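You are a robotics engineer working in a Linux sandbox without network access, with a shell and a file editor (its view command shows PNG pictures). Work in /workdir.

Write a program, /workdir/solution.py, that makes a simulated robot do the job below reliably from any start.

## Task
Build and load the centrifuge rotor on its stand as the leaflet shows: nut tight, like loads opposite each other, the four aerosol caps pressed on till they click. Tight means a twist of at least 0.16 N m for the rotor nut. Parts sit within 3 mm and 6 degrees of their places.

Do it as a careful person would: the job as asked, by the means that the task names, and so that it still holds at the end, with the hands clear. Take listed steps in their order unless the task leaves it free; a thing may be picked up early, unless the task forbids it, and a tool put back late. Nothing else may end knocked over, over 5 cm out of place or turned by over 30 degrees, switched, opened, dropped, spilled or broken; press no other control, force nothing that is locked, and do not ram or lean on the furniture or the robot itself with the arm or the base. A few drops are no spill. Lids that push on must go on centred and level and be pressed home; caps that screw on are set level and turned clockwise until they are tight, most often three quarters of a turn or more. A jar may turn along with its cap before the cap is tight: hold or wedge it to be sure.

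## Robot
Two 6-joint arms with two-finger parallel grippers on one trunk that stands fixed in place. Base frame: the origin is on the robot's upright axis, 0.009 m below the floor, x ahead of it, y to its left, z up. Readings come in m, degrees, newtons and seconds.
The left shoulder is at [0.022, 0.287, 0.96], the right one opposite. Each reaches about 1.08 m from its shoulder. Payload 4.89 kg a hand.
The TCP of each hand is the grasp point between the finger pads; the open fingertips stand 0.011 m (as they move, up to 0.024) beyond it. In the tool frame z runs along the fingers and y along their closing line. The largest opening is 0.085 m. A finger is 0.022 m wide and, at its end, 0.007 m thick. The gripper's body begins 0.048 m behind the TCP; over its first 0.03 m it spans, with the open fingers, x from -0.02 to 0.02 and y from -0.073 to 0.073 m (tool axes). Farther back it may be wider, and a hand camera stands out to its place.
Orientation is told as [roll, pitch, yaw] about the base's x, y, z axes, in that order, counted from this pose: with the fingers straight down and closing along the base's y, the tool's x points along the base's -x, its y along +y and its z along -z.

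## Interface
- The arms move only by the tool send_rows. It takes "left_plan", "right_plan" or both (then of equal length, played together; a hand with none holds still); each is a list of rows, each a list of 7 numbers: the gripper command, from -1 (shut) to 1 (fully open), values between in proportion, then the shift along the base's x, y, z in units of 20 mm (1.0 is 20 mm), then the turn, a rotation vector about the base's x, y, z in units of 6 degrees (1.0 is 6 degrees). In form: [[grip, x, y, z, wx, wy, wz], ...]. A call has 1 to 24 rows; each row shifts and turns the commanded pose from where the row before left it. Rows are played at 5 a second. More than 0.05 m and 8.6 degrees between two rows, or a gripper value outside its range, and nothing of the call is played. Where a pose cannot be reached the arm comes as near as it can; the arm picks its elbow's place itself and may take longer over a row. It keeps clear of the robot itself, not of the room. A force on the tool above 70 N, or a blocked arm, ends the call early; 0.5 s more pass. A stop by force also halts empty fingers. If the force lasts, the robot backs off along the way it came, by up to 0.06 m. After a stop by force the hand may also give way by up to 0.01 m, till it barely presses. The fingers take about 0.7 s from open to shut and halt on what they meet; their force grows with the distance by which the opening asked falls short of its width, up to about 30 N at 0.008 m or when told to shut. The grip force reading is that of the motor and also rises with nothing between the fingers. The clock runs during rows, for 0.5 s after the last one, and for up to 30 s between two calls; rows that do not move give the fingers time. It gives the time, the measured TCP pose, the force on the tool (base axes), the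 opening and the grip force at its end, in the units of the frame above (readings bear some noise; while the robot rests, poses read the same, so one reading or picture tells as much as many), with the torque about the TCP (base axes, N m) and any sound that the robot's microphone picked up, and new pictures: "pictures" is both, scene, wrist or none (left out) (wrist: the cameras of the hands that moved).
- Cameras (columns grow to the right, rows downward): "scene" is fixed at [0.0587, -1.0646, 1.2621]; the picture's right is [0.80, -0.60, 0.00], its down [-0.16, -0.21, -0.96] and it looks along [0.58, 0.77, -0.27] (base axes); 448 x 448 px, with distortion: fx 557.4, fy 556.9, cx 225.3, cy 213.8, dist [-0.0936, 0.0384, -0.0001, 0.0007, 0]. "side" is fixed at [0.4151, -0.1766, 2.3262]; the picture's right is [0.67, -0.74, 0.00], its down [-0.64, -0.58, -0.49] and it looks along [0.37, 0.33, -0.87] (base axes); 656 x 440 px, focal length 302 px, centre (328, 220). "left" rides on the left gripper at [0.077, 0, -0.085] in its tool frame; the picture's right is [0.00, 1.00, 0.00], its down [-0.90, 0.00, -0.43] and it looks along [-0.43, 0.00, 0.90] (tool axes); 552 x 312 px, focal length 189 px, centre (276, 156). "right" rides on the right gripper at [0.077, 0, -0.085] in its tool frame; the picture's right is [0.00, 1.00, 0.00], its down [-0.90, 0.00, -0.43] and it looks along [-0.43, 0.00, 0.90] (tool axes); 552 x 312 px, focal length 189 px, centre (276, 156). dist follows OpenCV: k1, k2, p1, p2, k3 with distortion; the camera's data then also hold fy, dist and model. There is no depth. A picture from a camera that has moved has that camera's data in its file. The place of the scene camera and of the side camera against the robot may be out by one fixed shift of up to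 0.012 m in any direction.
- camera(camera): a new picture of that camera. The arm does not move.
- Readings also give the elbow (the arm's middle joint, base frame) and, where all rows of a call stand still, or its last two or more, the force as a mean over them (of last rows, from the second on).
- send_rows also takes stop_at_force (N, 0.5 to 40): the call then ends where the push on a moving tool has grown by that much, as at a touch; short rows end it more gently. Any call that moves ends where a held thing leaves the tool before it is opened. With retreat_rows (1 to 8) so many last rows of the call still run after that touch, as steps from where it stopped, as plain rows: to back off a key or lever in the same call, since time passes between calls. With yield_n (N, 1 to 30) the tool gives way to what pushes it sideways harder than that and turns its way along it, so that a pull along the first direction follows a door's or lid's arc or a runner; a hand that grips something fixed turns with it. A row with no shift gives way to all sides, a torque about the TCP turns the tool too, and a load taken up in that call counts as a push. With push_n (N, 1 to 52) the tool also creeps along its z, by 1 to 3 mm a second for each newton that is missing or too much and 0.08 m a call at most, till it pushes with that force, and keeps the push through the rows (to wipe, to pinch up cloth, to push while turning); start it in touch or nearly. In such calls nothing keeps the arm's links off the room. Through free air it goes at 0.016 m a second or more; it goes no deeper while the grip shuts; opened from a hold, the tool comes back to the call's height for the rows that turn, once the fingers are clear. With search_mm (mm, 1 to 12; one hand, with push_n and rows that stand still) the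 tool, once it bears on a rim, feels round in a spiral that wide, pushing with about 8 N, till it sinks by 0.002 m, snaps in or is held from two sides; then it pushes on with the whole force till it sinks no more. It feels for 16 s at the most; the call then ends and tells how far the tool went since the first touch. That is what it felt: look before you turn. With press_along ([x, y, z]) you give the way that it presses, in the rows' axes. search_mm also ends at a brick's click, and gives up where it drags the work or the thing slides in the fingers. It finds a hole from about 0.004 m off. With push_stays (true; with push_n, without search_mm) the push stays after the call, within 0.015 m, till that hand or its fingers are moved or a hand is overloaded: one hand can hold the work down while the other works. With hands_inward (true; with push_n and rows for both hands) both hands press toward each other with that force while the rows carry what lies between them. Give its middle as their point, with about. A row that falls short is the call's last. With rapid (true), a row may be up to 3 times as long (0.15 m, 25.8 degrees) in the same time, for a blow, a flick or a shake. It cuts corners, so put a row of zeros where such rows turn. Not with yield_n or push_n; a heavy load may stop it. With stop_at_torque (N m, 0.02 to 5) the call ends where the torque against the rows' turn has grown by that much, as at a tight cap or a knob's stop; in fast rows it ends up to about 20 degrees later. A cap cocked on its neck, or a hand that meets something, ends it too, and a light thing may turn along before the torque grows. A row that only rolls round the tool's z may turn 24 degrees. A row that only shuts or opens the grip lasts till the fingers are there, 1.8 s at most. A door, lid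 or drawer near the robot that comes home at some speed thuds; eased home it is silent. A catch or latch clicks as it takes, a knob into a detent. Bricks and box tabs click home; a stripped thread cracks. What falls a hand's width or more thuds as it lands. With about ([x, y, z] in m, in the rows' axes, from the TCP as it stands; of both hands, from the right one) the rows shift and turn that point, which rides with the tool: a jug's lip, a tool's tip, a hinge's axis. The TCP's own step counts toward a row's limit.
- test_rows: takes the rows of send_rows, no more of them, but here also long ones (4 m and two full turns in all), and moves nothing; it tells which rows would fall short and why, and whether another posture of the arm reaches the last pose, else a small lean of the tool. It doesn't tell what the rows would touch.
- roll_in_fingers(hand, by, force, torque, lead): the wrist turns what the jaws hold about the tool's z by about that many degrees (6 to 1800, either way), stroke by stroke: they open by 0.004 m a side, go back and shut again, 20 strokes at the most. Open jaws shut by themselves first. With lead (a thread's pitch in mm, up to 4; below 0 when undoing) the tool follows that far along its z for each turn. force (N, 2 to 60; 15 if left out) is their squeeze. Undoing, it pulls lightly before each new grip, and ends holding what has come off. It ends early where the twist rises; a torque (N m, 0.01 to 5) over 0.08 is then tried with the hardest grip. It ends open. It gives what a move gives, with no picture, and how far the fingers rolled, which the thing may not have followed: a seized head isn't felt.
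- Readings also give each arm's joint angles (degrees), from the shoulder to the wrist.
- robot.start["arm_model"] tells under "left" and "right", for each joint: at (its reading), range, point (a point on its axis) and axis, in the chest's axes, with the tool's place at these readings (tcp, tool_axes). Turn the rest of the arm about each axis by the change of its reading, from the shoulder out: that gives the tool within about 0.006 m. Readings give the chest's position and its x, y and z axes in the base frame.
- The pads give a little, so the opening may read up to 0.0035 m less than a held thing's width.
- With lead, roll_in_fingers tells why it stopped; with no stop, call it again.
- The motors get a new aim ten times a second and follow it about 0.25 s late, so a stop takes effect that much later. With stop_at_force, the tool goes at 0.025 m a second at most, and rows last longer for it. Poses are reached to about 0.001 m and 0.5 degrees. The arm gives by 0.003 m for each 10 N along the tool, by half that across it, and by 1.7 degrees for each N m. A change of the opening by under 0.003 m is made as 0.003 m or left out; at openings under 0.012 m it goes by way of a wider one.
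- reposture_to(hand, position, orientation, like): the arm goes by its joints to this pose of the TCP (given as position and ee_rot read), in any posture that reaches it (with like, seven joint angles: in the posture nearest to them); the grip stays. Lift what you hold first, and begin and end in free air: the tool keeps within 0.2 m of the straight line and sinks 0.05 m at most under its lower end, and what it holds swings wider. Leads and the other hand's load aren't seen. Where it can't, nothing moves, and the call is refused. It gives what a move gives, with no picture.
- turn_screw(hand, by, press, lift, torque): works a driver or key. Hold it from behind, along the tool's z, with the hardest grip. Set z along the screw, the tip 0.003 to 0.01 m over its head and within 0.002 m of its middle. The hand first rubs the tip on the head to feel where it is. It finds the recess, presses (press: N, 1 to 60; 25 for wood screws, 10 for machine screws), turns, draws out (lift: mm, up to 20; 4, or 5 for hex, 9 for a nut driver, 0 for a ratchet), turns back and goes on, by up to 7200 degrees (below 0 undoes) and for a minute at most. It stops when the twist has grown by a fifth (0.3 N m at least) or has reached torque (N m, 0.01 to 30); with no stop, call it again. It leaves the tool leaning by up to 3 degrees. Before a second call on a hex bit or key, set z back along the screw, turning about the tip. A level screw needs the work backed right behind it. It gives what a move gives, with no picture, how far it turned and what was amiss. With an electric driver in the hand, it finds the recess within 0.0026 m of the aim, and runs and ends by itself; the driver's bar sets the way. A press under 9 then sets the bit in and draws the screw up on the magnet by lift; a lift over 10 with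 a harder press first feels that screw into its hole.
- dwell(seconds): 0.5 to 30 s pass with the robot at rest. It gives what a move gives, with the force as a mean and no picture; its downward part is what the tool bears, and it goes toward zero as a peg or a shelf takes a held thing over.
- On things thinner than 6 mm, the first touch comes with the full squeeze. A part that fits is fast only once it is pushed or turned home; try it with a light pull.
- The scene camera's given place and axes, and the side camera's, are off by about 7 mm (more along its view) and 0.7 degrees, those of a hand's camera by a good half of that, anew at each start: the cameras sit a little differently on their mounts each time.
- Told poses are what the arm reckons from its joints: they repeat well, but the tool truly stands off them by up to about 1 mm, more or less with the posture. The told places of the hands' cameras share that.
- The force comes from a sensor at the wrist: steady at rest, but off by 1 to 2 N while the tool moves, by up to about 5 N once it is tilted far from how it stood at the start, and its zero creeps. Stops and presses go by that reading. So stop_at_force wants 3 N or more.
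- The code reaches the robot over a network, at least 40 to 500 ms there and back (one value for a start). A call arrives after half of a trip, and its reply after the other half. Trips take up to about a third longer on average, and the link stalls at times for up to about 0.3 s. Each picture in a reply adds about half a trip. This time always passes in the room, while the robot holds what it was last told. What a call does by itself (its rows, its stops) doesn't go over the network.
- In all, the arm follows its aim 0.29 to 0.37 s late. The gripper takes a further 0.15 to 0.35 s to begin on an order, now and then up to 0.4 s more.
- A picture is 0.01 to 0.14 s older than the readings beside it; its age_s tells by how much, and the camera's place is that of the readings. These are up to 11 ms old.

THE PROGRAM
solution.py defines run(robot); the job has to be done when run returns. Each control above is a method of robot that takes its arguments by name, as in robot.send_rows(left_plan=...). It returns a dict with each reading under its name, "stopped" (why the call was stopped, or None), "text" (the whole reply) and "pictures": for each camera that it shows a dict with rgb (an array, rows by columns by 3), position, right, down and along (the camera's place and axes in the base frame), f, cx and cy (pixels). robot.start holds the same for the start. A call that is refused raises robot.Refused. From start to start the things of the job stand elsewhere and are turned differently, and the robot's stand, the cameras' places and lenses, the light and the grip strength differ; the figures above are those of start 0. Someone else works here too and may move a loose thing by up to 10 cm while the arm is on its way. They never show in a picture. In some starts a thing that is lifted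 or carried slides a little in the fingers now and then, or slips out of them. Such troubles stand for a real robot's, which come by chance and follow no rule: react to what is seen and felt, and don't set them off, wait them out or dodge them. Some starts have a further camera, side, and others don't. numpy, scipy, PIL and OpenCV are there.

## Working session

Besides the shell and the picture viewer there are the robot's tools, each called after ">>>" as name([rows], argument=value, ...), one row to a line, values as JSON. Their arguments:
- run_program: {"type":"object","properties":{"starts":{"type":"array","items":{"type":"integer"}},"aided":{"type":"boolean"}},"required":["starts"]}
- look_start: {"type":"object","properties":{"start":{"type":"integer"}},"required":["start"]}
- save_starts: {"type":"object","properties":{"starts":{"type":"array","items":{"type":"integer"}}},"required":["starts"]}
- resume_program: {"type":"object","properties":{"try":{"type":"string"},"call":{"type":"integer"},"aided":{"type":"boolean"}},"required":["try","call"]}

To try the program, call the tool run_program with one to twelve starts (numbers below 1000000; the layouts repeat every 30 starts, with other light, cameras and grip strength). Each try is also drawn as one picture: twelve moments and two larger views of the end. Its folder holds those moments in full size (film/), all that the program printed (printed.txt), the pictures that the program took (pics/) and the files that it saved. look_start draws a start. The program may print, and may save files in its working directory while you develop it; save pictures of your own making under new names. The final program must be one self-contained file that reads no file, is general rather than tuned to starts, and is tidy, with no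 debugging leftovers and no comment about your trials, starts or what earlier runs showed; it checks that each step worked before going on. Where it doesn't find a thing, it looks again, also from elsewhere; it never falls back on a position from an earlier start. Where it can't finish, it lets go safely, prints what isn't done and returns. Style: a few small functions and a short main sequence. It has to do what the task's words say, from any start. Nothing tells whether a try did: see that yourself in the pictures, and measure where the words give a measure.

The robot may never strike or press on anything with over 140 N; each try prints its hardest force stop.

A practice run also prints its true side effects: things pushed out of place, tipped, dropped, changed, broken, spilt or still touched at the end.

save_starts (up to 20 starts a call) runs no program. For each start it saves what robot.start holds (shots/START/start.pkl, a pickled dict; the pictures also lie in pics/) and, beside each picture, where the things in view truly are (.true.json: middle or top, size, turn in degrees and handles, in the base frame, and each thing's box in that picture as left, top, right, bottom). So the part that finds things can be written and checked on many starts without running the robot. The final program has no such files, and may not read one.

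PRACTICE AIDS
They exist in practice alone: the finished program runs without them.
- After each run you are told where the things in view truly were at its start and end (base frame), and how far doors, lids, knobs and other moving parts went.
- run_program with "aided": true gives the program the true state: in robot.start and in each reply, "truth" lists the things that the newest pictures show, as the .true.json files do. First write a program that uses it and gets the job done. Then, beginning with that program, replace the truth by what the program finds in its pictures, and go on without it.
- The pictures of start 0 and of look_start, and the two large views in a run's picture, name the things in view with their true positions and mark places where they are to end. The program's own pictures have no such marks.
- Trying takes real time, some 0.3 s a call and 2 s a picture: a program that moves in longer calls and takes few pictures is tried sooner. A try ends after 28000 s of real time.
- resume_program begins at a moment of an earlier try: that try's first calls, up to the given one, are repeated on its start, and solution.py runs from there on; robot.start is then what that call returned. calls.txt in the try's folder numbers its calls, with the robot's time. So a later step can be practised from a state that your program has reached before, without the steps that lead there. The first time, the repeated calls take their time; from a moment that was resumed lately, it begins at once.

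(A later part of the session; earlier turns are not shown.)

```bash
cd /workdir/dev; cat src/5_* src/6_*
```

```text
# ---------------------------------------------------------------- the arms

DOWN = turn(Y, 180)
FINGER_PLAY, WIDE = 0.011, 0.085
UPPER_ARM, FOREARM, WRIST_ASIDE, WRIST_LINK, HAND = 0.425, 0.392, 0.134, 0.1, 0.242
LOWEST, HIGHEST = np.array([-80, -40, 14, -50, 22, -170]), np.array([80, 100, 150, 260, 158, 170])


class Trouble(Exception):
    """A step didn't work."""


class Arm:
    def __init__(self, robot, name):
        self.robot, self.name = robot, name
        self.mirror = np.array([1, 1 if name == "left" else -1, 1])
        self.foot = np.add(robot.start["arm_model"][name]["point"][0], robot.start["chest position"])
        self.mount, self.origin = np.eye(4), np.array([0, 0, 0.74])
        self.heard, self.gripped = "", 0
        self.read(robot.start)
        self.aim, self.arrivals, self.wanted = self.told, 1, self.opening

    def read(self, reply):
        self.stopped, self.heard = reply["stopped"], self.heard + reply.get("heard", "")
        self.opening, self.squeeze = reply[self.name + "_opening"], reply[self.name + "_grasp_force"]
        self.force, self.moment = np.array(reply[self.name + "_force"]), np.array(reply[self.name + "_moment"])
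        self.told = shift(reply[self.name + "_position"])
        self.told[:3, :3] = Rotation.from_euler("xyz", reply[self.name + "_ee_rot"], degrees=True).as_matrix()
        self.told = self.told @ DOWN

    @property
    def T(self):
        return shift(-self.origin) @ self.told

    @property
    def shoulder(self):
        return self.foot - self.origin

    @np.errstate(invalid="ignore")
    def joints(self, poses):
        """Joint angles for tool poses, elbow up; NaN where out of reach."""
        x, z = poses[:, :3, 0] * self.mirror, poses[:, :3, 2] * self.mirror
        wrist = (poses[:, :3, 3] - self.shoulder) * self.mirror - HAND * z
        heading = np.arctan2(wrist[:, 1], wrist[:, 0]) + np.arcsin(WRIST_ASIDE / norm(wrist[:, :2], axis=1))
        out = np.c_[np.cos(heading), np.sin(heading), 0 * heading]
        across = np.cross(Z, out)
        link = unit(np.cross(z, across))
        far, high = dot(wrist - WRIST_LINK * link, out), (wrist - WRIST_LINK * link)[:, 2]
        elbow = np.arccos((far ** 2 + high ** 2 - UPPER_ARM ** 2 - FOREARM ** 2) / (2 * UPPER_ARM * FOREARM))
        lean = np.arctan2(far, high) - np.arctan2(FOREARM * np.sin(elbow), UPPER_ARM + FOREARM * np.cos(elbow))
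        pitch = lean + elbow + np.arctan2(link[:, 2], dot(link, out))
        roll = np.arctan2(dot(np.cross(link, x), z), -dot(link, x))
        q = np.degrees(np.c_[-heading, lean, elbow, pitch, np.arccos(-dot(z, across)), roll])
        q[~((q > LOWEST) & (q < HIGHEST)).all(1)] = np.nan
        return q

    def reaches(self, poses):
        return ~np.isnan(self.joints(np.reshape(poses, (-1, 4, 4)))[:, 0])

    def links(self, q):
        """Tool poses for joint angles, and for each some points along the wrist and forearm."""
        swing, lean, elbow, pitch, yaw, roll = np.radians(q).T[..., None]
        out, across = np.cos(swing) * X - np.sin(swing) * Y, np.sin(swing) * X + np.cos(swing) * Y

        def towards(angle):
            return np.sin(angle) * out + np.cos(angle) * Z

        link, forearm = towards(lean + elbow - pitch + np.pi / 2), towards(lean + elbow)
        corner = UPPER_ARM * towards(lean) + FOREARM * forearm - WRIST_ASIDE * across
        z = -np.cos(yaw) * across + np.sin(yaw) * np.cross(across, link)
        x = -np.cos(roll) * link + np.sin(roll) * np.cross(z, link)
        points = [corner + d * link for d in (-0.025, 0.04)] + [corner + d * across for d in (0.06, 0.15)]
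        points += [corner + 0.127 * across - d * forearm for d in (0, 0.07, 0.14, 0.21)]
        poses = np.tile(np.eye(4), (len(q), 1, 1))
        x, z = x * self.mirror, z * self.mirror
        tcp = (corner + WRIST_LINK * link) * self.mirror + HAND * z + self.shoulder
        poses[:, :3] = np.stack([x, np.cross(z, x), z, tcp], 2)
        return poses, np.stack(points, 1) * self.mirror + self.shoulder

    def send(self, steps, **options):
        """Plays steps (shift, turn in degrees) and keeps track of the commanded pose. True if all were played."""
        grip = min(1, self.wanted / 0.0425 - 1)
        rows = [[float(v) for v in (grip, *(move / 0.02), *(spin / 6))] for move, spin in steps]
        self.read(self.robot.send_rows(**{self.name + "_plan": rows}, **options))
        for move, spin in steps:
            self.move_aim(move, spin)
        move, spin = gap(self.aim, self.told)
        astray = self.stopped or "push_n" in options or norm(move) > 0.003
        self.arrivals = 0 if astray else min(self.arrivals + 1, 5)
        self.move_aim(move / max(self.arrivals, 1), spin / max(self.arrivals, 1))
        if self.opening < 0.7 * self.gripped:
            self.gripped = 0
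            raise Trouble("the part slipped out of the fingers")
        return not self.stopped

    def move_aim(self, move, spin):
        place = self.aim[:3, 3]
        self.aim = nudge([*(place + move), *np.radians(spin)]) @ shift(-place) @ self.aim

    def follow(self, poses, pace=0.04, **options):
        """Goes through the poses in straight lines. False if something stopped the arm."""
        steps, last = [], shift(-self.origin) @ self.aim
        for pose in poses:
            move, spin = gap(last, pose)
            count = int(max(norm(move) / pace, norm(spin) / 8.4)) + 1
            steps, last = steps + count * [(move / count, spin / count)], pose
        return all(self.send(steps[i:i + 24], **options) for i in range(0, len(steps), 24))

    def stay(self, rows=1, **options):
        return self.send(rows * [(np.zeros(3), np.zeros(3))], **options)

    def push(self, force, rows=3, **options):
        """Bears straight down with this force."""
        self.stay(rows, push_n=float(np.clip(force, 1, 52)), press_along=[0, 0, -1], **options)

    def grip(self, width):
        self.wanted = 0
        self.stay()
        if abs(self.opening - width) > 0.0045:
            raise Trouble("the fingers didn't close on the part")
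        self.gripped = self.opening

    def let_go(self):
        self.gripped, self.wanted = 0, max(self.opening, 0.005) + FINGER_PLAY
        self.stay()

    def look(self):
        reply = self.robot.camera(camera=self.name)
        self.heard += reply.get("heard", "")
        return View(self, reply["pictures"][self.name])


# ---------------------------------------------------------------- planning

HOVER = 0.085
Grasp = namedtuple("Grasp", "T width tilt")
Move = namedtuple("Move", "cost arm part grasp start skew goal final")


def raised(T, height):
    return shift(height * Z) @ T


@lru_cache(None)
def hand_balls(opening):
    """Centres (tool frame) and radii of balls that enclose the hand, with a margin."""
    tip, half = fingertip(opening) / MM, opening / 2 / MM
    one_side = [(grid([-11, -4, 4, 11], [half, half + 7.5], tip - np.array([0, 6, 12, 20, 30])), 0.8),
                (grid([-7, 7], [half + 10], tip - np.array([22, 32])), 6),
                (grid([-12, 0, 12], [half + 7, half + 18], [tip - 45]), 10),
                (grid([-12, 12], [half / 2 + 10, half / 2 + 26, half / 2 + 39], [tip / 2 - 52]), 12),
                (grid([-15, 15], np.arange(6, 70, 12), [-53]), 7),
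                (grid([-11, 11], [8, 25, 42, 58], [-66, -80]), 12)]
    body = [(grid([0], [0], [-108, -140, -175]), 44), (grid([0], [0], [-215, -262]), 56),
            (grid([82], [0], [-96]), 27), (grid([-42], [0], [-96]), 24)]
    groups = body + one_side + [(centres * [1, -1, 1], radius) for centres, radius in one_side]
    return np.concatenate([c for c, _ in groups]) * MM, np.concatenate([np.full(len(c), r) for c, r in groups]) * MM


def room_around(centres, radii, things):
    """For rows of balls, how far (up to 3 cm) each row stays from the bench and the things."""
    room = np.minimum(centres[..., 2] - radii, 0.03)
    for thing in things:
        offset = centres - thing.middle
        near = dot(offset, offset) < (thing.shape.radius + radii + 0.03) ** 2
        if near.any():
            distance = thing.shape.distance(apply(inv(thing.T), centres[near]))
            room[near] = np.minimum(room[near], distance - np.broadcast_to(radii, near.shape)[near])
    return room.min(1)


def clearance(arm, poses, opening, things, held=None):
    """For each tool pose, how clear arm, hand and load are; -1 where out of reach."""
    q, room = arm.joints(poses), np.full(len(poses), -1.0)
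    centres, radii = hand_balls(round(opening, 4))
    if held:
        load = apply(held.local, held.shape.points[:120])
        centres, radii = np.r_[centres, load], np.r_[radii, np.zeros(len(load))]
    reached = np.flatnonzero(~np.isnan(q[:, 0]))
    for i in (reached[k:k + 100] for k in range(0, len(reached), 100)):
        wrist = arm.links(q[i])[1]
        room[i] = room_around(np.concatenate([apply_each(poses[i], centres), wrist], 1),
                              np.r_[radii, np.full(wrist.shape[1], 0.06)], things)
    return room


@lru_cache(None)
def grasps(kind):
    """Tool poses in the part's frame, at its top, middle and foot and with every lean about the closing line."""
    found = []
    yaws = range(0, 90, 15) if kind is CROSS else (0, 90) if kind.folds else (0,)
    for yaw, tilt in product(yaws, range(-170, 181, 10)):
        width = kind.widths[int(yaw == 0)]
        corner = 0.011 * (abs(np.cos(np.radians(tilt))) + abs(np.sin(np.radians(tilt))))
        holds = [(kind.height - kind.depth + corner, 0)] if abs(tilt) <= 70 else []
        if kind is not CROSS and abs(tilt) >= 40 and tilt % 20 == 0:
            holds += [(kind.height - 0.011 if kind in (BUCKET, *TUBES) else kind.height / 2, 0.005)]
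        for height, back in holds:
            T = shift(height * Z) @ turn(Z, yaw) @ turn(Y, -tilt) @ DOWN
            found.append(Grasp(T @ shift((0.011 - back - fingertip(width)) * Z), width, tilt))
    return found


def symmetries(kind):
    return np.array([turn(Z, angle) for angle in range(0, 360, 360 // (kind.folds or 24))])


def hold_costs(arms, kind, every, poses, things, play=FINGER_PLAY):
    """For each pose of a part, arm and grasp: how awkward it is, and under which of the part's symmetries."""
    tools = np.array(poses)[:, None, None] @ symmetries(kind) @ np.array([g.T for g in every])[:, None]
    widths = np.broadcast_to(np.array([g.width for g in every])[:, None], tools.shape[:3])
    lean = np.degrees(np.arccos(np.clip(-tools[..., 2, 2], -1, 1)))
    level = (lean < 62) & (abs(tools[..., 2, 1]) < 0.3)
    costs = np.full((len(arms), *lean.shape), np.inf)
    for (cost, arm), width in product(zip(costs, arms), {g.width for g in every}):
        able = level & (widths == width)
        able[able] = arm.reaches(raised(tools[able], HOVER))
        room, q = clearance(arm, tools[able], min(width + play, WIDE), things), arm.joints(tools[able])
        strain = (lean[able] / 50) ** 2 + (q[:, 5] / 170) ** 6 + (16 / q[:, 2]) ** 2 + abs(q[:, 5]) / 600
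        cost[able] = np.where(room > 0, strain + 0.001 / (abs(room) + 0.001), np.inf)
    return costs.min(3).transpose(1, 0, 2), costs.argmin(3).transpose(1, 0, 2)


def spun(part, degrees):
    """The part's pose after a turn on the spot."""
    return shift(part.middle) @ turn(Z, degrees) @ shift(-part.middle) @ part.T


def skew_play(skew):
    return FINGER_PLAY + 0.0008 * abs(skew)


def pick_costs(arms, part, things):
    """As hold_costs for a part where it is, with the skew by which the closing fingers have to turn it."""
    skews = np.array([0, 12, -12, 24, -24] if part.kind.folds == 2 else [0])
    costs, turns = zip(*(hold_costs(arms, part.kind, grasps(part.kind), [spun(part, skew)], things, skew_play(skew))
                         for skew in skews))
    costs = np.concatenate(costs) + np.sqrt(abs(skews))[:, None, None]
    return costs.min(0), np.choose(costs.argmin(0), np.concatenate(turns)), skews[costs.argmin(0)]


def can_pick(bench, part, things):
    return np.isfinite(pick_costs(bench.arms, part, [t for t in things if t is not part])[0]).any()


def free_spots(bench, kind, things):
    """Roomy places among those the parts came from, handy for one arm, the other, and both."""
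    cells = grid(BENCH_X[::3], BENCH_Y[::3], [0.01])
    cells = cells[[cv2.pointPolygonTest(bench.area, (x, y), True) > 0.01 for x, y, _ in cells]]
    room = np.min([t.shape.distance(apply(inv(t.T), cells)) for t in things], 0)
    fits = room > kind.shape.radius + 0.008
    cells, room = cells[fits], np.minimum(room[fits], 0.11)
    stretch = [np.maximum(norm((cells - arm.shoulder)[:, :2], axis=1) - 0.78, 0) for arm in bench.arms]
    aside = 0.1 * norm(cells - bench.stand.middle, axis=1)
    best = {np.argmax(room - s - aside) for s in (*stretch, sum(stretch))} if len(cells) else ()
    return [cells[i] * [1, 1, 0] for i in best]


def resting_places(bench, kind, things):
    """Poses in which a part can be set down for a while."""
    return [shift(spot) @ turn(Z, yaw) @ rest for spot in free_spots(bench, kind, things)
            for rest in kind.rests[int(kind in TUBES):]
            for yaw in range(0, 360 if abs(rest[2, 2]) < 0.5 else 360 // (kind.folds or 360), 30)]


def plan_move(bench, part, goals, stops=()):
    """The first move that gets a part to one of the goals, a low one if it can: straight there, or to a stop."""
    kind, things, poses = part.kind, bench.others(part), [*goals, *stops]
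    if part.holder:
        arms, every = [part.holder], [Grasp(inv(part.local), part.holder.opening, 0)]
        first = first_turns = skews = np.zeros((1, 1), int)
    else:
        arms, every = bench.arms, grasps(kind)
        first, first_turns, skews = pick_costs(arms, part, things)
    costs, turns = hold_costs(arms, kind, every, poses, things)
    flat = costs.reshape(len(poses), -1)
    legs = np.array([(row + flat).min(1) for row in flat]) + 3
    onward = np.r_[[400 * (goal[2, 3] - goals[0][2, 3]) for goal in goals], np.full(len(stops), np.inf)]
    for _ in range(3):
        onward = np.minimum(onward, (legs + onward).min(1))
    total = 3 + first + costs + onward[:, None, None]
    stop, a, g = np.unravel_index(total.argmin(), total.shape)
    start, end = part.T @ symmetries(kind)[first_turns[a, g]], poses[stop] @ symmetries(kind)[turns[stop, a, g]]
    return Move(total.min(), arms[a], part, every[g], start, skews[a, g], end, stop < len(goals))


def best_move(bench, parts, seat):
    """The first move that gets one of the parts into the seat, without a stop unless that is awkward."""
    goals = [raised(seat.T, seat.kind.short + more) for more in ((0, 0.007) if seat.kind.short else (0,))]
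    moves = [plan_move(bench, part, goals) for part in parts]
    if min(move.cost for move in moves) > 7:
        moves = [plan_move(bench, part, goals, resting_places(bench, part.kind, bench.others(part))) for part in parts]
    move = min(moves, key=lambda move: move.cost)
    if np.isinf(move.cost):
        raise Trouble(f"no grasp gets a {seat.kind.name} to its place")
    note("plan", move.part.kind.name, move.cost, move.arm.name, (round(move.grasp[1] * 1000), move.grasp[2], int(move.skew)), move.start[:3, 3], move.goal[:3, 3], move.final)  #DEV
    return move


def lifted(arm, T, height):
    """The pose raised to a height, and drawn in as far as the arm needs to reach it."""
    inward = unit((arm.shoulder - T[:3, 3]) * [1, 1, 0])
    tries = np.array([shift(d * inward) @ raised(T, max(height - T[2, 3], 0)) for d in np.arange(0, 0.2, 0.004)])
    return tries[arm.reaches(tries).argmax()]


def sweep(arm, A, B):
    """Poses from A to B with the joints turning evenly, one for each row."""
    qa, qb = arm.joints(np.array([A, B]))
    fine = arm.links(np.linspace(qa, qb, 9))[0]
    size = max(max(norm(move) / 0.038, norm(spin) / 8) for move, spin in map(gap, fine, fine[1:]))
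    return arm.links(np.linspace(qa, qb, int(np.ceil(8 * size - 0.02)) + 1))[0][1:]


def route(arm, start, goal, opening, things, held=None):
    """The lowest way from start to goal that keeps well clear of the things."""
    start, end = lifted(arm, start, 0), lifted(arm, goal, 0)
    if not arm.reaches([start, end]).all():
        raise Trouble("a pose is out of reach")
    ends = clearance(arm, np.array([start, end]), opening, things, held)
    best, shortfall = None, 0.012
    for height in np.arange(min(start[2, 3], end[2, 3]), 0.42, 0.03):
        corners = [start, lifted(arm, start, height), lifted(arm, end, height), end]
        if arm.reaches(corners).all():
            way = np.concatenate([[start]] + [sweep(arm, A, B) for A, B in zip(corners, corners[1:])])
            q = arm.joints(way)
            dense = arm.links(np.concatenate([q[:-1] + t * np.diff(q, axis=0) for t in (0.33, 0.67)] + [q]))[0]
            wanted = np.min([room + 0.15 * norm(dense[:, :3, 3] - T[:3, 3], axis=1) - 0.002
                             for room, T in zip(ends, (start, end))] + [np.full(len(dense), 0.018)], 0)
            room = clearance(arm, dense, opening, things, held)
            missing = (wanted - room).max() if room.min() > min(0, ends.min() - 0.001) else np.inf
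            if missing < shortfall:
                best, shortfall = [*way[1:-1], goal], missing
            if shortfall <= 0:
                break
    if best is None:
        raise Trouble("there is no clear way for the arm")
    return best


def camera_pose(point, distance, elevation, azimuth, row=110):
    """The tool pose from which its camera sees the point in the given row of the picture."""
    slant = 25.5 + np.degrees(np.arctan((row - 156) / 189))
    sight = shift(point) @ turn(Z, azimuth) @ turn(Y, elevation - 90) @ shift(distance * Z)
    return sight @ turn(Y, slant) @ DOWN @ shift([-0.077, 0, 0.085])
```

```bash
cd /workdir/dev; cat src/7_* src/9_*
```

```text
# ---------------------------------------------------------------- keeping track of the bench

# x, y (mirrored for the right hand), distance, elevation and azimuth of the looks over the bench
SURVEY = [(0.72, 0.35, 0.36, 88, 0), (0.80, 0.25, 0.32, 62, 70), (0.95, 0.38, 0.36, 60, 0),
          (0.92, 0.22, 0.36, 55, -50), (0.80, 0.18, 0.32, 80, -110), (0.95, 0.08, 0.36, 58, -20),
          (0.72, 0.05, 0.34, 88, -15)]
SECOND_SURVEY = [(0.70, 0.50, 0.32, 85, 10), (0.86, 0.50, 0.32, 72, 10), (1.06, 0.52, 0.36, 52, 5),
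                 (1.05, 0.28, 0.36, 52, -10), (1.0, 0.04, 0.36, 52, -22), (0.82, 0.1, 0.33, 75, -15),
                 (0.68, 0.22, 0.32, 85, -10)]


class Bench:
    """The arms and all that is known about the things on the bench."""

    def __init__(self, robot):
        self.arms = [Arm(robot, "left"), Arm(robot, "right")]
        self.things, self.stand, self.area = [], None, None
        self.upset = []

    def others(self, *parts):
        return [t for t in self.things if t not in parts]

    def forget(self, part):
        self.things = self.others(part)
        self.upset.append(part.middle)

    def missing(self):
        return Counter(STOCK) - Counter(t.kind for t in self.things)

    def loose(self, kind=None):
        return [t for t in self.things if t.holder is None and t.kind.depth and kind in (None, t.kind)]

    def carried_by(self, holder):
        return [p for t in self.things if t.holder is holder for p in (t, *self.carried_by(t))]

    def load_of(self, arm):
        """The opening that the hand needs room for, the things to keep clear of and the part in the hand."""
        held = next(iter(self.carried_by(arm)), None)
        return max(arm.opening, arm.wanted), self.others(held), held


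def travel(bench, arm, goal, first=()):
    """Takes the hand, by way of the first poses, over everything to the goal; the other hand makes room."""
    for other in bench.arms:
        if other is not arm:
            park(bench, other)
    fly(bench, arm, goal, first)


def fly(bench, arm, goal, first=()):
    way = route(arm, first[-1] if first else arm.T, goal, *bench.load_of(arm))
    if not arm.follow([*first, *way]):
        raise Trouble(f"the {arm.name} arm was stopped on its way: {arm.stopped}")


def park(bench, arm):
    home = shift(np.array([0.48, 0.52, 0.33]) * arm.mirror) @ DOWN
    if norm(gap(arm.T, home)[0]) > 0.01:
        fly(bench, arm, home)


def peek(bench, arm, poses, first=()):
    """A picture from one of the poses, or from as little above them as is clear."""
    tries = np.array([lifted(arm, T, T[2, 3] + rise) for rise in np.arange(0, 0.16, 0.01) for T in poses])
    travel(bench, arm, tries[(clearance(arm, tries, *bench.load_of(arm)) > 0.008).argmax()], first)
    return arm.look()


def look_around(bench, arm, looks):
    arm.wanted = WIDE
    return [peek(bench, arm, [camera_pose([x, y, 0.02] * arm.mirror, distance, elevation, azimuth * arm.mirror[1])])
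            for x, y, distance, elevation, azimuth in looks]


def look_at(bench, point, distance, elevation, aside=0):
    """A picture of the point by the nearer hand, from as close to the given direction as it can get."""
    arm = min(bench.arms, key=lambda a: norm(point - a.shoulder) + 0.2 * norm(point - a.T[:3, 3]))
    dx, dy, _ = point - arm.shoulder
    changes = sorted(product((0, 0.03, 0.06, 0.1, 0.15, 0.25), (0, 10, -10, -20, -30), (0, 20, -20, 40, -40)),
                     key=lambda c: c[0] / 0.003 + abs(c[1]) + abs(c[2]) / 2)
    poses = np.array([camera_pose(point, distance + d, elevation + e, np.degrees(np.arctan2(dy, dx)) + aside + a, 95)
                      for d, e, a in changes])
    clear = clearance(arm, poses, WIDE, bench.things) > 0.015
    if not clear.any():
        raise Trouble("no hand can get a look at a place")
    arm.wanted = WIDE
    travel(bench, arm, poses[clear.argmax()])
    return arm.look()


def take_stock(bench, views, anyhow=False):
    """Adds the missing parts that the views show, lying as they are laid out or anyhow."""
    for tries in (8, 20):
        for kind, count in bench.missing().items():
            rests = [kind.rests[i] for i in (1, 0, 2)[:2 + anyhow]] if kind is CAP else kind.rests[:1 + 3 * anyhow]
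            for part in find(views, kind, rests, bench.things, count, tries):
                bench.things.append(part)
                if kind is CAP and mouth_evidence(views, part, bench.things) < 0:
                    flip(part)


def first_stock(bench, views):
    """Calibrates the cameras on the plainest parts, finds the parts and calibrates again on them."""
    plain = (STAND, CROSS, *ADAPTERS)
    marks = [rough_match(views, kind, spot) for kind in plain
             for spot in colour_spots(views, kind, kind.upright, STOCK[kind])]
    for reaches in ((14, 14), (8, 4, 3), (3, 2)):
        calibrate(bench.arms, views, marks, reaches)
    for view in views:
        del view.unblocked
    bench.things = []
    take_stock(bench, views)
    quality = calibrate(bench.arms, views, [t for t in bench.things if t.kind in plain], (3, 2, 1.5))
    note("calibrated", quality, *[x for a in bench.arms for x in (a.mount[:3, 3], a.origin)], [k.name for k in bench.missing()])  #DEV
    return quality > SURE


def seek(bench):
    """Looks all over the bench for the missing parts."""
    for looks, arm in product((SECOND_SURVEY, SURVEY), bench.arms):
        if bench.missing():
            take_stock(bench, look_around(bench, arm, looks), anyhow=True)


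def rack_under(tubes):
    feet = np.array([tube.T[:3, 3] for tube in tubes]) * [1, 1, 0]
    dx, dy, _ = np.linalg.svd(feet - feet.mean(0))[2][0]
    return Part(RACK, shift(feet.mean(0)) @ turn(Z, np.degrees(np.arctan2(dy, dx))))


def survey(bench):
    """Finds the stand and the parts."""
    for looks in (SURVEY, SECOND_SURVEY):
        if first_stock(bench, [view for arm in bench.arms for view in look_around(bench, arm, looks)]):
            break
    seek(bench)
    if STAND in bench.missing() or sum(bench.missing().values()) > 2:
        raise Trouble("not found: " + ", ".join(kind.name for kind in bench.missing()))
    bench.stand = next(t for t in bench.things if t.kind is STAND)
    bench.area = cv2.convexHull(np.array([t.middle[:2] for t in bench.things], np.float32))
    bench.things.append(rack_under([t for t in bench.things if t.kind in TUBES and t.T[2, 2] > 0.9]))
    find_drive(bench)


def find_drive(bench):
    """Reads from close by how the square drive on the stand is turned."""
    stand = bench.stand
    views = [look_at(bench, stand.middle, 0.14, 45, aside) for aside in (30, -30)]
    refine(stand, outlines(views, [stand], bench.things, most=1500), stand.T, (0.002, 0.002, 0, 0, 0, 0))
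    drives = [Part(DRIVE, stand.T @ turn(Z, yaw)) for yaw in range(0, 90, 3)]
    for drive in drives:
        refine(drive, outlines(views, [drive]), drive.T, (3e-4, 3e-4, 3e-4, 0, 0, 0.1), (2, 1.5, 1.5))
    note("drive", [(round(np.degrees(np.arctan2(d.T[1, 0], d.T[0, 0])) % 90), round(float(support(outlines(views, [d]))), 2)) for d in drives if support(outlines(views, [d])) > 0.55])  #DEV
    stand.T[:3, :3] = max(drives, key=lambda drive: support(outlines(views, [drive]))).T[:3, :3]
    snap("drive", views, [stand], stand.T[:3, 3], np.degrees(np.arctan2(stand.T[1, 0], stand.T[0, 0])) % 90)  #DEV


def check_bench(bench, views):
    """Forgets the loose parts that the views should show well but don't. True if all are there."""
    count = len(bench.things)
    for part in bench.loose():
        plain = [o.view for o in outlines(views, [part], bench.things) if o.share > 0.7 and o.weight > 9]
        if plain and presence(plain, part, bench.things) < 0.25:
            score, seen = match_at(plain, part.kind, part.T, apply(part.T, part.kind.paint).mean(0), bench.others(part))
            snap("doubt", plain[:1], [part, seen], part.kind.name, score, part.middle, seen.middle)  #DEV
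            if score < 0.3 or norm(seen.middle - part.middle) > 0.005:
                bench.forget(part)
    return len(bench.things) == count


# ---------------------------------------------------------------- the job

NUT_SEAT, TRIES = 0.096, 6


def list_seats(bench):
    """Every part at its place in the rotor, in the leaflet's order; within a step, the farthest first."""
    def seat(kind, holder, local):
        return Part(kind, holder.T @ local, holder)

    stand = bench.stand
    shoulder = min((arm.shoulder for arm in bench.arms), key=lambda s: norm(s - stand.middle))
    cross = seat(CROSS, stand, shift(0.05 * Z))
    buckets = [seat(BUCKET, cross, turn(Z, a) @ shift([0.072, 0, 0.0159]) @ inv(PIVOT)) for a in (0, 180, 90, 270)]
    pairs = sorted((buckets[:2], buckets[2:]), key=lambda pair: abs(pair[0].T[:3, 0] @ (stand.middle - shoulder)))
    yellow, red = ([seat(kind, bucket, shift(0.0046 * Z)) for bucket in pair] for kind, pair in zip(ADAPTERS, pairs))
    steps = ([cross], [seat(NUT, stand, shift((NUT_SEAT + 0.0075) * Z))], buckets, yellow, red,
             [seat(YELLOW_TUBE, adapter, shift([0, y, 0.0313])) for adapter in yellow for y in (-0.0115, 0.0115)]
             + [seat(RED_TUBE, adapter, shift(0.0134 * Z)) for adapter in red],
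             [seat(CAP, bucket, shift(0.0674 * Z)) for bucket in buckets])
    return [s for step in steps for s in sorted(step, key=lambda s: -norm(s.middle - shoulder))]


def fetch_early(bench, seats):
    """Brings those parts forward that the growing rotor would hide from the hands."""
    for part in bench.loose():
        last = max(i for i, seat in enumerate(seats) if seat.kind is part.kind)
        if not can_pick(bench, part, [bench.stand, *seats[:last]]) and can_pick(bench, part, [bench.stand]):
            make_room(bench, [part])
            put_aside(bench, part, seats)


def install(bench, seat):
    if seat not in bench.things:
        place(bench, seat)
    if seat.kind is NUT:
        tighten(bench, seat)
    if seat.kind is CAP and not seat.fast:
        press_on_top(bench, seat)


def free_hands(bench):
    """Takes the hands up out of the work and puts down what they still hold."""
    for arm in bench.arms:
        held = bench.load_of(arm)[2]
        if held and not arm.gripped:
            bench.forget(held)
        if arm.wanted == 0 and held not in bench.things:
            arm.let_go()
        if arm.T[2, 3] < 0.22:
            bench.upset.append(arm.T[:3, 3])
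            arm.follow([lifted(arm, arm.T, min(arm.T[2, 3] + rise, 0.23)) for rise in (0.01, 0.04, HOVER)])
        if held in bench.things:
            check_hold(held, [arm.look()])
            put_aside(bench, held)


def recover(bench):
    """Frees the hands, looks again where things went wrong and finds what is missing."""
    free_hands(bench)
    while bench.stand and bench.upset:
        spot = bench.upset[0] * [1, 1, 0]
        views = [look_at(bench, spot + 0.03 * Z, 0.28, *way) for way in ((85, 0), (65, 50), (65, -50))]
        check_bench(bench, views)
        take_stock(bench, views, anyhow=True)
        snap("again", views, bench.things, [k.name for k in bench.missing()])  #DEV
        bench.upset = [p for p in bench.upset if bench.missing() and norm(p[:2] - spot[:2]) > 0.1]
    if bench.stand:
        seek(bench)


def persist(step, bench, *details):
    """Does a step; after a mishap, sorts things out and tries it again."""
    for attempt in range(TRIES):
        try:
            if attempt:
                recover(bench)
            return step(bench, *details)
        except Trouble as trouble:
            note("!! TROUBLE", trouble)  #DEV
            if attempt == TRIES - 1:
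                raise


def run(robot):
    bench, seats = Bench(robot), []
    seats = restore(bench) or []  #DEV
    try:
        if not seats:
            persist(survey, bench)
            seats = list_seats(bench)
            checkpoint(bench, seats, "fetch")  #DEV
        if seats[0] not in bench.things:
            persist(fetch_early, bench, seats)
        for seat in seats:
            if seat in bench.things and (seat.fast or seat.kind not in (NUT, CAP)): continue  #DEV
            checkpoint(bench, seats, seat.kind.name)  #DEV
            persist(install, bench, seat)
        checkpoint(bench, seats, "level")  #DEV
        persist(level_buckets, bench)
        print("Done.")
    except Trouble as trouble:
        left = [s.kind.name for s in seats if s not in bench.things or s.kind in (NUT, CAP) and not s.fast]
        print(f"Gave up: {trouble}. Not done:", ", ".join(left) if seats else "everything")
        free_hands(bench)
    for arm in bench.arms:
        park(bench, arm)
```

```bash
cd /workdir/dev; cat src/8_*; cat pre.py harness.py build.sh ed.py
```

```text
# ---------------------------------------------------------------- handling the parts

TOUCH, SEATED = 4, 0.0025


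def reach_down(bench, arm, tool):
    """Brings the open fingers down to the tool pose, feeling for anything in their way."""
    travel(bench, arm, raised(tool, 0.035))
    if not arm.follow([tool], stop_at_force=TOUCH) and norm(gap(arm.T, tool)[0]) > 0.003:
        raise Trouble("the fingers met something on their way down")


def pick(bench, move):
    """Takes hold of the part, after a close look at where it is now."""
    arm, part, grasp = move.arm, move.part, move.grasp
    part.T, arm.wanted = move.start, min(grasp.width + skew_play(move.skew), WIDE)
    view = peek(bench, arm, [raised(spun(part, move.skew) @ grasp.T, 0.05) @ shift(-0.02 * X)])
    seen = check_place(bench, part, view)
    snap("pick", [view], [part], part.kind.name, *gap(move.start, part.T), seen)  #DEV
    if not check_bench(bench, [view]):
        raise Trouble("a part is no longer where it was")
    if part.kind is CAP and not part.mouth_checked and mouth_evidence([view], part, bench.things) < -0.04:
        flip(part)
        part.mouth_checked = True
        raise Trouble("the cap lies the other way round")
    reach_down(bench, arm, spun(part, move.skew) @ grasp.T)
    view = arm.look()
    still = check_place(bench, part, view)
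    snap("close", [view], [part], *gap(move.start, part.T), still)  #DEV
    if still < min(0.4 * seen, 0.2):
        bench.forget(part)
        raise Trouble("the part is no longer between the fingers")
    arm.grip(grasp.width)
    part.T = part.picked_at = spun(part, move.skew)
    part.pass_to(arm)
    part.local[1, 3] = inv(grasp.T)[1, 3]


def check_place(bench, part, view):
    """Fits where a part stands on the bench, and tells how surely it is there."""
    spread = (0.002, 0.002, 0, 0, 0, 0.05 if part.kind.folds or part.T[2, 2] < 0.9 else 0)
    refine(part, outlines([view], [part], bench.things), shift(part.middle), spread)
    return presence([view], part, bench.things)


def check_hold(part, views):
    """Fits how the part sits in the fingers, where it may have slid or swung."""
    arm, before, fits = part.holder, part.T, []
    views = [view.carried_along() for view in views]
    pads = arm.T @ shift((fingertip(arm.opening) - 0.011) * Z)
    slides = grid(np.arange(-0.012, 0.0121, 0.001), [0], np.arange(-0.008, 0.02, 0.001)) @ pads[:3, :3].T
    guesses = []
    for swing in range(-24, 25, 3):
        part.T = pads @ turn(Y, swing) @ inv(pads) @ before
        scores = sum(o.likeness(slides) for o in outlines(views, [part], most=120)) + np.zeros(len(slides))
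        guesses.append((scores.max(), shift(slides[scores.argmax()]) @ part.T))
    for T, slack in ((before, 0.0004), (max(guesses, key=lambda guess: guess[0])[1], 0.003)):
        part.T = T
        refine(part, outlines(views, [part]), pads, (slack + 0.0005, 0.002, slack, 0.01, 0.03, 0.01), (4, 2, 1.5))
        fits.append((support(outlines(views, [part])), part.T))
    note("hold", *[x for s, T in fits for x in (s, inv(pads)[:3, :3] @ (apply(T @ inv(before), pads[:3, 3]) - pads[:3, 3]), (inv(pads)[:3, :3] @ gap(before, T)[1]).round(1).tolist())], "SLID" * int(fits[1][0] > max(fits[0][0] + 0.12, FOUND)))  #DEV
    part.T = fits[int(fits[1][0] > max(fits[0][0] + 0.12, FOUND))][1]


def check_swing(bench, bucket, views):
    """Fits how far a bucket with its load has swung on its pins."""
    def lines():
        return [o for view in views for o in outlines([view], group, view.as_then(bench.things), most=800)]

    def likeness(swing):
        bucket.T = before @ PIVOT @ turn(Y, swing) @ inv(PIVOT)
        return sum(o.share * o.likeness(np.zeros((1, 2)))[0] for o in seen) * (1 - abs(swing) / 100)

    group, before = [bucket, *bench.carried_by(bucket)], bucket.T
    seen = lines()
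    likeness(max(range(-15, 16), key=likeness) if seen else 0)
    refine(bucket, lines(), bucket.T @ PIVOT, (0.001, 0.0015, 0.0003, 0.003, 0.03, 0.015))
    snap("swing", views, group, gap(before @ PIVOT, bucket.T @ PIVOT)[0], (bucket.T[:3, :3].T @ gap(before, bucket.T)[1]).round(1).tolist(), "now", swing_of(bucket), support(lines()))  #DEV


def swing_of(bucket):
    return -np.degrees(np.arcsin(bucket.T[2, 0]))


def check_target(bench, seat, views):
    """Fits the stand, the cross or the swinging bucket that the seat belongs to."""
    base = seat.holder.holder if seat.kind in TUBES else seat.holder
    if base.kind is BUCKET:
        return check_swing(bench, base, views)
    group = [base, *bench.carried_by(base)]
    before = base.T  #DEV
    lines = [o for view in views for o in outlines([view], group, view.as_then(bench.things), most=800)]
    refine(bench.stand, lines, bench.stand.T, (0.002, 0.002, 0, 0, 0, 0.05 * (base.kind is CROSS)))
    snap("target", views, group, base.kind.name, gap(before, base.T)[0], (base.T[:3, :3].T @ gap(before, base.T)[1]).round(1).tolist(), support(lines))  #DEV


def tool_for(part, pose):
    """The tool pose that puts the held part there."""
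    return pose @ inv(part.local)


def lower(part, goal, entry=0):
    """Lowers a held part, slowest where it enters and where it ends. Gives the height left to its goal."""
    tool, now = tool_for(part, goal), part.T[2, 3] - goal[2, 3]
    heights = np.r_[now, np.arange(entry + 0.004, max(entry - 0.007, 0.011), -0.002), np.linspace(0.011, -0.001, 8)]
    part.holder.follow([raised(tool, h) for h in heights if h <= now], stop_at_force=TOUCH)
    note("lowered", gap(goal, part.T)[0], gap(goal, part.T)[1].round(1).tolist())  #DEV
    return part.T[2, 3] - goal[2, 3]


def back_off(bench, arm):
    """Opens the fingers, goes up and gives a picture of what they held."""
    arm.let_go()
    return peek(bench, arm, [raised(arm.T, 0.045) @ shift(-0.01 * X)], [raised(arm.T, 0.015), raised(arm.T, 0.04)])


def lift_off(part):
    """Poses that take a part just picked straight up, out of any rack."""
    return [raised(part.holder.T, h) for h in ((0.008, 0.025, 0.05) if part.kind in TUBES else (0.005, 0.02))]


def set_down(bench, move):
    """Puts the held part on the bench, to take it anew from there."""
    arm, part = move.arm, move.part
    view = peek(bench, arm, [raised(tool_for(part, move.goal), 0.03)], lift_off(part))
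    check_hold(part, [view])
    snap("down", [view], [part])  #DEV
    if lower(part, move.goal) > 0.006:
        raise Trouble("something is in the way on the bench")
    part.holder, part.local = None, move.goal
    check_place(bench, part, back_off(bench, arm))


def put_aside(bench, part, planned=()):
    """Puts a loose or held part on a free spot of the bench, away from the planned things too."""
    places = resting_places(bench, part.kind, [*bench.things, *planned]) + [part.picked_at] * bool(part.holder)
    move = places and plan_move(bench, part, places)
    if not move or np.isinf(move.cost):
        raise Trouble(f"there is no place to put the {part.kind.name} aside")
    note("plan", "aside " + move.part.kind.name, move.cost, move.arm.name, (round(move.grasp[1] * 1000), move.grasp[2], int(move.skew)), move.start[:3, 3], move.goal[:3, 3], False)  #DEV
    if not part.holder:
        pick(bench, move)
    set_down(bench, move)


def make_room(bench, parts):
    """Puts loose neighbours aside till the hand can get at one of the parts."""
    if any(can_pick(bench, part, bench.things) for part in parts):
        return
    for part in parts:
        blockers = sorted((t for t in bench.loose() if t is not part), key=lambda t: -norm(t.middle - part.middle))[-6:]
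        if can_pick(bench, part, bench.others(*blockers)):
            for thing in list(blockers):
                if can_pick(bench, part, [thing, *bench.others(*blockers)]):
                    blockers.remove(thing)
            for thing in sorted(blockers, key=lambda t: t.middle[0]):
                put_aside(bench, thing)
            return


def ease_in(part, goal, zero):
    """Feels for the way in with a light push; the cross is twisted to and fro till it takes the drive."""
    arm = part.holder
    for twist in (0,) if part.kind is not CROSS or part.T[2, 3] > goal[2, 3] + 0.02 else (5, -10, 17, -24):
        if part.T[2, 3] - goal[2, 3] > SEATED:
            if twist:
                arm.follow([tool_for(part, part.T @ turn(Z, twist * t)) for t in np.linspace(0.1, 1, 10)],
                           push_n=float(max(zero + 6, 1)), press_along=[0, 0, -1])
            else:
                arm.push(zero + 6, search_mm=4)
    note("eased", gap(goal, part.T)[0], gap(goal, part.T)[1].round(1).tolist())  #DEV
    return part.T[2, 3] - goal[2, 3]


def bring(bench, move, seat):
    """Carries the held part over its seat, lines the two up by sight and lowers it in."""
    arm, part, kind = move.arm, move.part, seat.kind
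    offset, first = inv(seat.T) @ move.goal, lift_off(part)
    entry = kind.entry - offset[2, 3]
    for miss in np.array([0 * X, 0 * X, X + Y, -X - Y]) * 0.0015:
        over = raised(tool_for(part, seat.T @ offset), entry + 0.02)
        views = [peek(bench, arm, [over @ shift(side * Y) for side in (0.055, -0.055)], first), peek(bench, arm, [over])]
        check_hold(part, views)
        snap("held", views[-1:], [part])  #DEV
        check_target(bench, seat, views)
        goal, zero, arm.heard = shift(miss) @ seat.T @ offset, arm.force[2], ""
        left = lower(part, goal, entry)
        if kind is CAP and left > 0.045:
            flip(part)
            part.mouth_checked = True
            raise Trouble("the cap's closed end is down")
        if SEATED < left < entry + 0.003:
            left = ease_in(part, goal, zero)
        if left < SEATED:
            seat.fast = kind is CAP and press(arm, zero, arm.squeeze)
            return
        first = [raised(arm.T, entry + 0.015 - left)]
    raise Trouble(f"the {kind.name} doesn't go in")


def place(bench, seat):
    """Gets a part of the seat's kind into the seat, by way of the bench if it needs another grasp."""
    parts = bench.loose(seat.kind)
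    if not parts:
        raise Trouble(f"no {seat.kind.name} is to be seen")
    for _ in range(5):
        make_room(bench, parts)
        move = best_move(bench, parts, seat)
        pick(bench, move)
        if move.final:
            break
        set_down(bench, move)
        parts = [move.part]
    else:
        raise Trouble(f"the {seat.kind.name} can't be turned the right way")
    bring(bench, move, seat)
    bench.things = [*bench.others(move.part), seat]
    view = back_off(bench, move.arm)
    check_target(bench, seat, [view])
    snap("seated", [view], [seat], seat.kind.name, presence([view], seat, bench.things))  #DEV


# ---------------------------------------------------------------- the caps

def press(arm, zero, most):
    """Presses harder and harder, up to a force, and eases off again. True if there was a click."""
    for force in np.linspace(12, most, int(most / 5)):
        if "snap" not in arm.heard:
            arm.push(zero + force, rows=4)
    arm.push(zero + 2, rows=4)
    return "snap" in arm.heard


def hold_on(bench, cap):
    """The hand, tool pose and width of the best grasp on a cap in the rotor."""
    costs, turns = hold_costs(bench.arms, CAP, grasps(CAP), [cap.T], bench.others(cap))
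    _, a, g = best = np.unravel_index(costs.argmin(), costs.shape)
    if np.isinf(costs[best]):
        raise Trouble("no hand can get at a cap")
    return bench.arms[a], cap.T @ symmetries(CAP)[turns[best]] @ grasps(CAP)[g].T, grasps(CAP)[g].width


def press_on_top(bench, cap):
    """Presses a cap home with the fingertips, which can push harder than the grip holds."""
    arm, tool, _ = hold_on(bench, cap)
    arm.wanted, arm.heard = 0.016, ""
    tips = apply(tool, np.array([0.011 * np.clip(-10 * tool[2, 0], -1, 1), 0, fingertip(arm.wanted)]))
    tool = shift(apply(cap.T, CAP.height * Z) - tips) @ tool
    travel(bench, arm, raised(tool, 0.02))
    zero = arm.force[2]
    if arm.follow([raised(tool, -0.006)], pace=0.002, stop_at_force=TOUCH):
        raise Trouble("the fingers don't feel the cap")
    cap.fast = press(arm, zero, 52)
    arm.follow([raised(tool, 0.025)])
    if not cap.fast:
        raise Trouble("the cap doesn't click")


def level_buckets(bench):
    """Looks over the finished rotor and sets any bucket straight that hangs askew."""
    caps = [t for t in bench.carried_by(bench.stand) if t.kind is CAP]
    for _ in range(4):
        views = [look_at(bench, bench.stand.middle + 0.05 * Z, 0.22, 60, aside) for aside in (35, -35)]
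        for cap in caps:
            check_swing(bench, cap.holder, views)
        askew = [cap for cap in caps if abs(swing_of(cap.holder)) > 2]
        if not askew:
            return
        for cap in askew:
            (arm, tool, width), pivot = hold_on(bench, cap), cap.holder.T @ PIVOT
            straighten = pivot @ turn(Y, -swing_of(cap.holder)) @ inv(pivot)
            arm.wanted = width + FINGER_PLAY
            reach_down(bench, arm, tool)
            arm.grip(width)
            arm.follow([straighten @ tool], pace=0.002)
            cap.holder.T = straighten @ cap.holder.T
            back_off(bench, arm)
    raise Trouble("a bucket doesn't stay level")


# ---------------------------------------------------------------- the nut

PITCH, SNUG, TIGHT, STEP = 0.00125, 0.12, 0.25, 8


def nut_stroke(bench, nut):
    """The hand and its poses about the nut, clockwise, that make the longest clear stroke."""
    strokes, lowest = [], bench.stand.T @ shift((NUT_SEAT + 0.002) * Z)
    for arm, grasp in product(bench.arms, [g for g in grasps(NUT) if abs(g.tilt) <= 50]):
        poses = np.array([lowest @ turn(Z, -angle) @ grasp.T for angle in range(0, 720, STEP)])
        clear = clearance(arm, poses, grasp.width + FINGER_PLAY, bench.others(nut)) > 0.002
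        clear &= arm.reaches(raised(poses, 0.05))
        clear[1:] &= abs(np.diff(arm.joints(poses), axis=0)).max(1) < 2 * STEP
        run = max(np.split(poses, np.flatnonzero(~clear)), key=len)[1:]
        strokes.append((len(run) - abs(grasp.tilt) / 4, arm, run))
    note("stroke", *[x for s, a, r in [max(strokes, key=lambda stroke: stroke[0])] for x in (s, a.name, len(r) * STEP)])  #DEV
    return max(strokes, key=lambda stroke: stroke[0])[1:]


def twist(arm, nut, start, angles, torque):
    """Grips the nut, turns it through the angles or up to the torque, lets go and turns back. True if it resisted."""
    height, axis = nut.local[2, 3] - NUT_SEAT, nut.T
    heights = np.maximum(height - PITCH * angles / 360, 0)
    poses = [axis @ turn(Z, -angle) @ inv(axis) @ start for angle in angles]
    arm.grip(NUT.widths[0])
    before = arm.moment[2]  #DEV
    arm.follow([raised(T, h) for T, h in zip(poses[1:], heights[1:])], stop_at_torque=torque)
    resisted = "torque" in (arm.stopped or "")
    done = np.argmin([norm(gap(T, arm.T)[1]) for T in poses])
    note("twist", resisted, angles[done], heights[done], before - arm.moment[2], arm.force)  #DEV
    nut.local[2, 3] = NUT_SEAT + heights[done]
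    arm.let_go()
    arm.follow([raised(T, heights[done]) for T in poses[done::-1]])
    return resisted


def tighten(bench, nut):
    """Runs the nut down its stud stroke by stroke, till it is snug and then stands a slow, firm twist."""
    arm, poses = nut_stroke(bench, nut)
    arm.wanted = NUT.widths[0] + FINGER_PLAY
    reach_down(bench, arm, raised(poses[0], nut.local[2, 3] - NUT_SEAT))
    stroke, slow = STEP * np.arange(len(poses)), np.arange(0, min(STEP * len(poses), 72), 1.5)
    for _ in range(3600 // stroke[-1] + 1):
        if twist(arm, nut, poses[0], stroke, SNUG) and twist(arm, nut, poses[0], slow, TIGHT):
            nut.fast = True
            nut.local[2, 3] = NUT_SEAT
            view = back_off(bench, arm)
            snap("tight", [view], [nut], presence([view], nut, bench.things))  #DEV
            return
    raise Trouble("the nut doesn't get tight")


import os
for _k in ("OMP_NUM_THREADS", "OPENBLAS_NUM_THREADS"): os.environ[_k] = "1"
import numpy as np, time, pickle, cv2
cv2.setNumThreads(1)
LOG = [None]
CLOCK = [0.0]
def note(*a):
    s = " ".join(np.array2string(x * (1000 if abs(x).max(initial=0) < 2 else 1), precision=1, suppress_small=True, max_line_width=200) if isinstance(x, np.ndarray) else (f"{x:.3g}" if isinstance(x, (float, np.floating)) else str(x)) for x in a)
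    if LOG[0] is None: print(s)
    elif LOG[0]: LOG[0].write(f"{CLOCK[0]:.0f}s cpu{time.process_time():.0f} {s}\n"); LOG[0].flush()
SNAPS = [0]
CALLS = [0]
def snap(name, views, parts, *a):
    SNAPS[0] += 1
    note(f"[{SNAPS[0]}]", name, *a)
    if not LOG[0]: return
    ims = []
    for v in views:
        im = cv2.resize(v.rgb, None, fx=2, fy=2, interpolation=cv2.INTER_CUBIC)
        for k, p in enumerate(parts):
            for o in outlines([v], [p], parts if name != "doubt" else (), most=1000):
                for q in (o.trace()[0] + .5) * 2 - .5: cv2.circle(im, (int(q[0] * 16), int(q[1] * 16)), 8, (0, 255, 0) if k == 0 else (255, 0, 255), -1, cv2.LINE_AA, 4)
        ims.append(im)
    cv2.imwrite(f"snap{SNAPS[0]:03d}.jpg", np.vstack(ims)[..., ::-1], [cv2.IMWRITE_JPEG_QUALITY, 88])
def kinds():
    return {k.name: k for k in (*STOCK, RACK)}
def checkpoint(bench, seats, name):
    note("== checkpoint call", CALLS[0], name)
    if not LOG[0]: return
    every = list(bench.things) + [s for s in seats if s not in bench.things]
    rows = [(p.kind.name, p.local, every.index(p.holder) if p.holder in every else None, {k: v for k, v in vars(p).items() if k not in ("kind", "shape", "holder", "local")}) for p in every]
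    pickle.dump(dict(rows=rows, n=len(bench.things), seats=[every.index(s) for s in seats], area=bench.area, time=CLOCK[0],
                     arms=[{k: v for k, v in vars(a).items() if k not in ("robot", "reply")} for a in bench.arms]), open(f"ck{CALLS[0]:04d}.pkl", "wb"))
def load_state(bench, f):
    d = pickle.load(open(f, "rb")); every = [Part(kinds()[r[0]], r[1]) for r in d["rows"]]
    for p, r in zip(every, d["rows"]): p.holder = None if r[2] is None else every[r[2]]; vars(p).update(r[3])
    bench.things, bench.area = every[:d["n"]], d["area"]; bench.stand = next(t for t in every if t.kind is STAND)
    for a, v in zip(bench.arms, d["arms"]): vars(a).update(v)
    return [every[i] for i in d["seats"]]
def restore(bench):
    import glob
    st = bench.arms[0].robot.start
    if st["time"] < 1: return None
    for f in sorted(glob.glob("/workdir/runs/*/ck*.pkl"), reverse=True):
        d = pickle.load(open(f, "rb"))
        if abs(d["time"] - st["time"]) < 3 and all(np.allclose(v["told"], a.told, atol=1.5e-3) for a, v in zip(bench.arms, d["arms"])):
            note("restored", f, d["time"], st["time"]); return load_state(bench, f)
    raise SystemExit("no checkpoint")


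class Logged:
    SKIP = ("left joints allow", "right joints allow", "time", "left_", "right_", "chest", "stopped")
    def __init__(s, robot): s._r = robot; s.start = robot.start; s.Refused = robot.Refused; s.seen = set()
    def __getattr__(s, name):
        def call(**kw):
            CALLS[0] += 1
            r = getattr(s._r, name)(**kw); CLOCK[0] = r.get("time", CLOCK[0])
            rec = dict(r); rec["pictures"] = {k: {a: b for a, b in p.items() if a != "rgb"} for k, p in r.get("pictures", {}).items()}
            with open("replies.pkl", "ab") as f: pickle.dump((name, kw, rec), f)
            if name != "camera":
                h = "left" if "left_plan" in kw or kw.get("hand") == "left" else "right"
                rows = kw.get(h + "_plan", []); opts = {k: v for k, v in kw.items() if not k.endswith("_plan")}
                extra = [l for l in r["text"].split("\n") if l.strip() and not l.startswith(s.SKIP) and (l not in s.seen or "so far" not in l)]
                s.seen.update(extra)
                note(f"  #{CALLS[0]} {h[0]}{len(rows)}", opts or "", np.array(r[h + "_position"]), r[h + "_ee_rot"], "F", r[h + "_force"], "M", r[h + "_moment"], "o", r[h + "_opening"], r[h + "_grasp_force"], "STOP " + r["stopped"].split(";")[0][11:].replace("the force on the tool changed by as much as was asked", "touch") if r["stopped"] else "", *extra)
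            if os.path.exists("/workdir/dev/ABORT"): raise SystemExit("aborted")
            return r
        return call


_run = run
def run(robot):
    import traceback
    LOG[0] = open("log.txt", "w"); CLOCK[0] = robot.start["time"]
    try: _run(Logged(robot))
    except BaseException:
        note(traceback.format_exc()); print(traceback.format_exc()[-300:])
    import resource
    note("END maxrss", resource.getrusage(resource.RUSAGE_SELF).ru_maxrss // 1024)
#!/bin/bash
# build.sh dev|final [extra files]
cd /workdir/dev
if [ "$1" = final ]; then cat src/*.py | grep -v '#DEV$' > /workdir/solution.py; exit; fi
shift
cat pre.py src/*.py > sol.py
cat sol.py harness.py "$@" > /workdir/solution.py
import re
def sub(f,a,b):
    import glob
    f=glob.glob(f'/workdir/dev/src/{f}*')[0] if not '/' in f else f
    s=open(f).read(); assert s.count(a)==1,(f,s.count(a),a); open(f,'w').write(s.replace(a,b,1))
def put(name,code):
    """replace a top-level def/class (with decorators) wherever it is"""
    import glob
    for f in glob.glob('/workdir/dev/src/*.py'):
        s=open(f).read()
        m=re.search(r'^(@.*\n)*(def|class) %s\b.*\n(?:(?:[ ].*)?\n)*'%name,s,re.M)
        if m:
            code=code.strip('\n')
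            open(f,'w').write(s[:m.start()]+(code+'\n\n\n' if code else '')+s[m.end():]); return
    raise KeyError(name)
```

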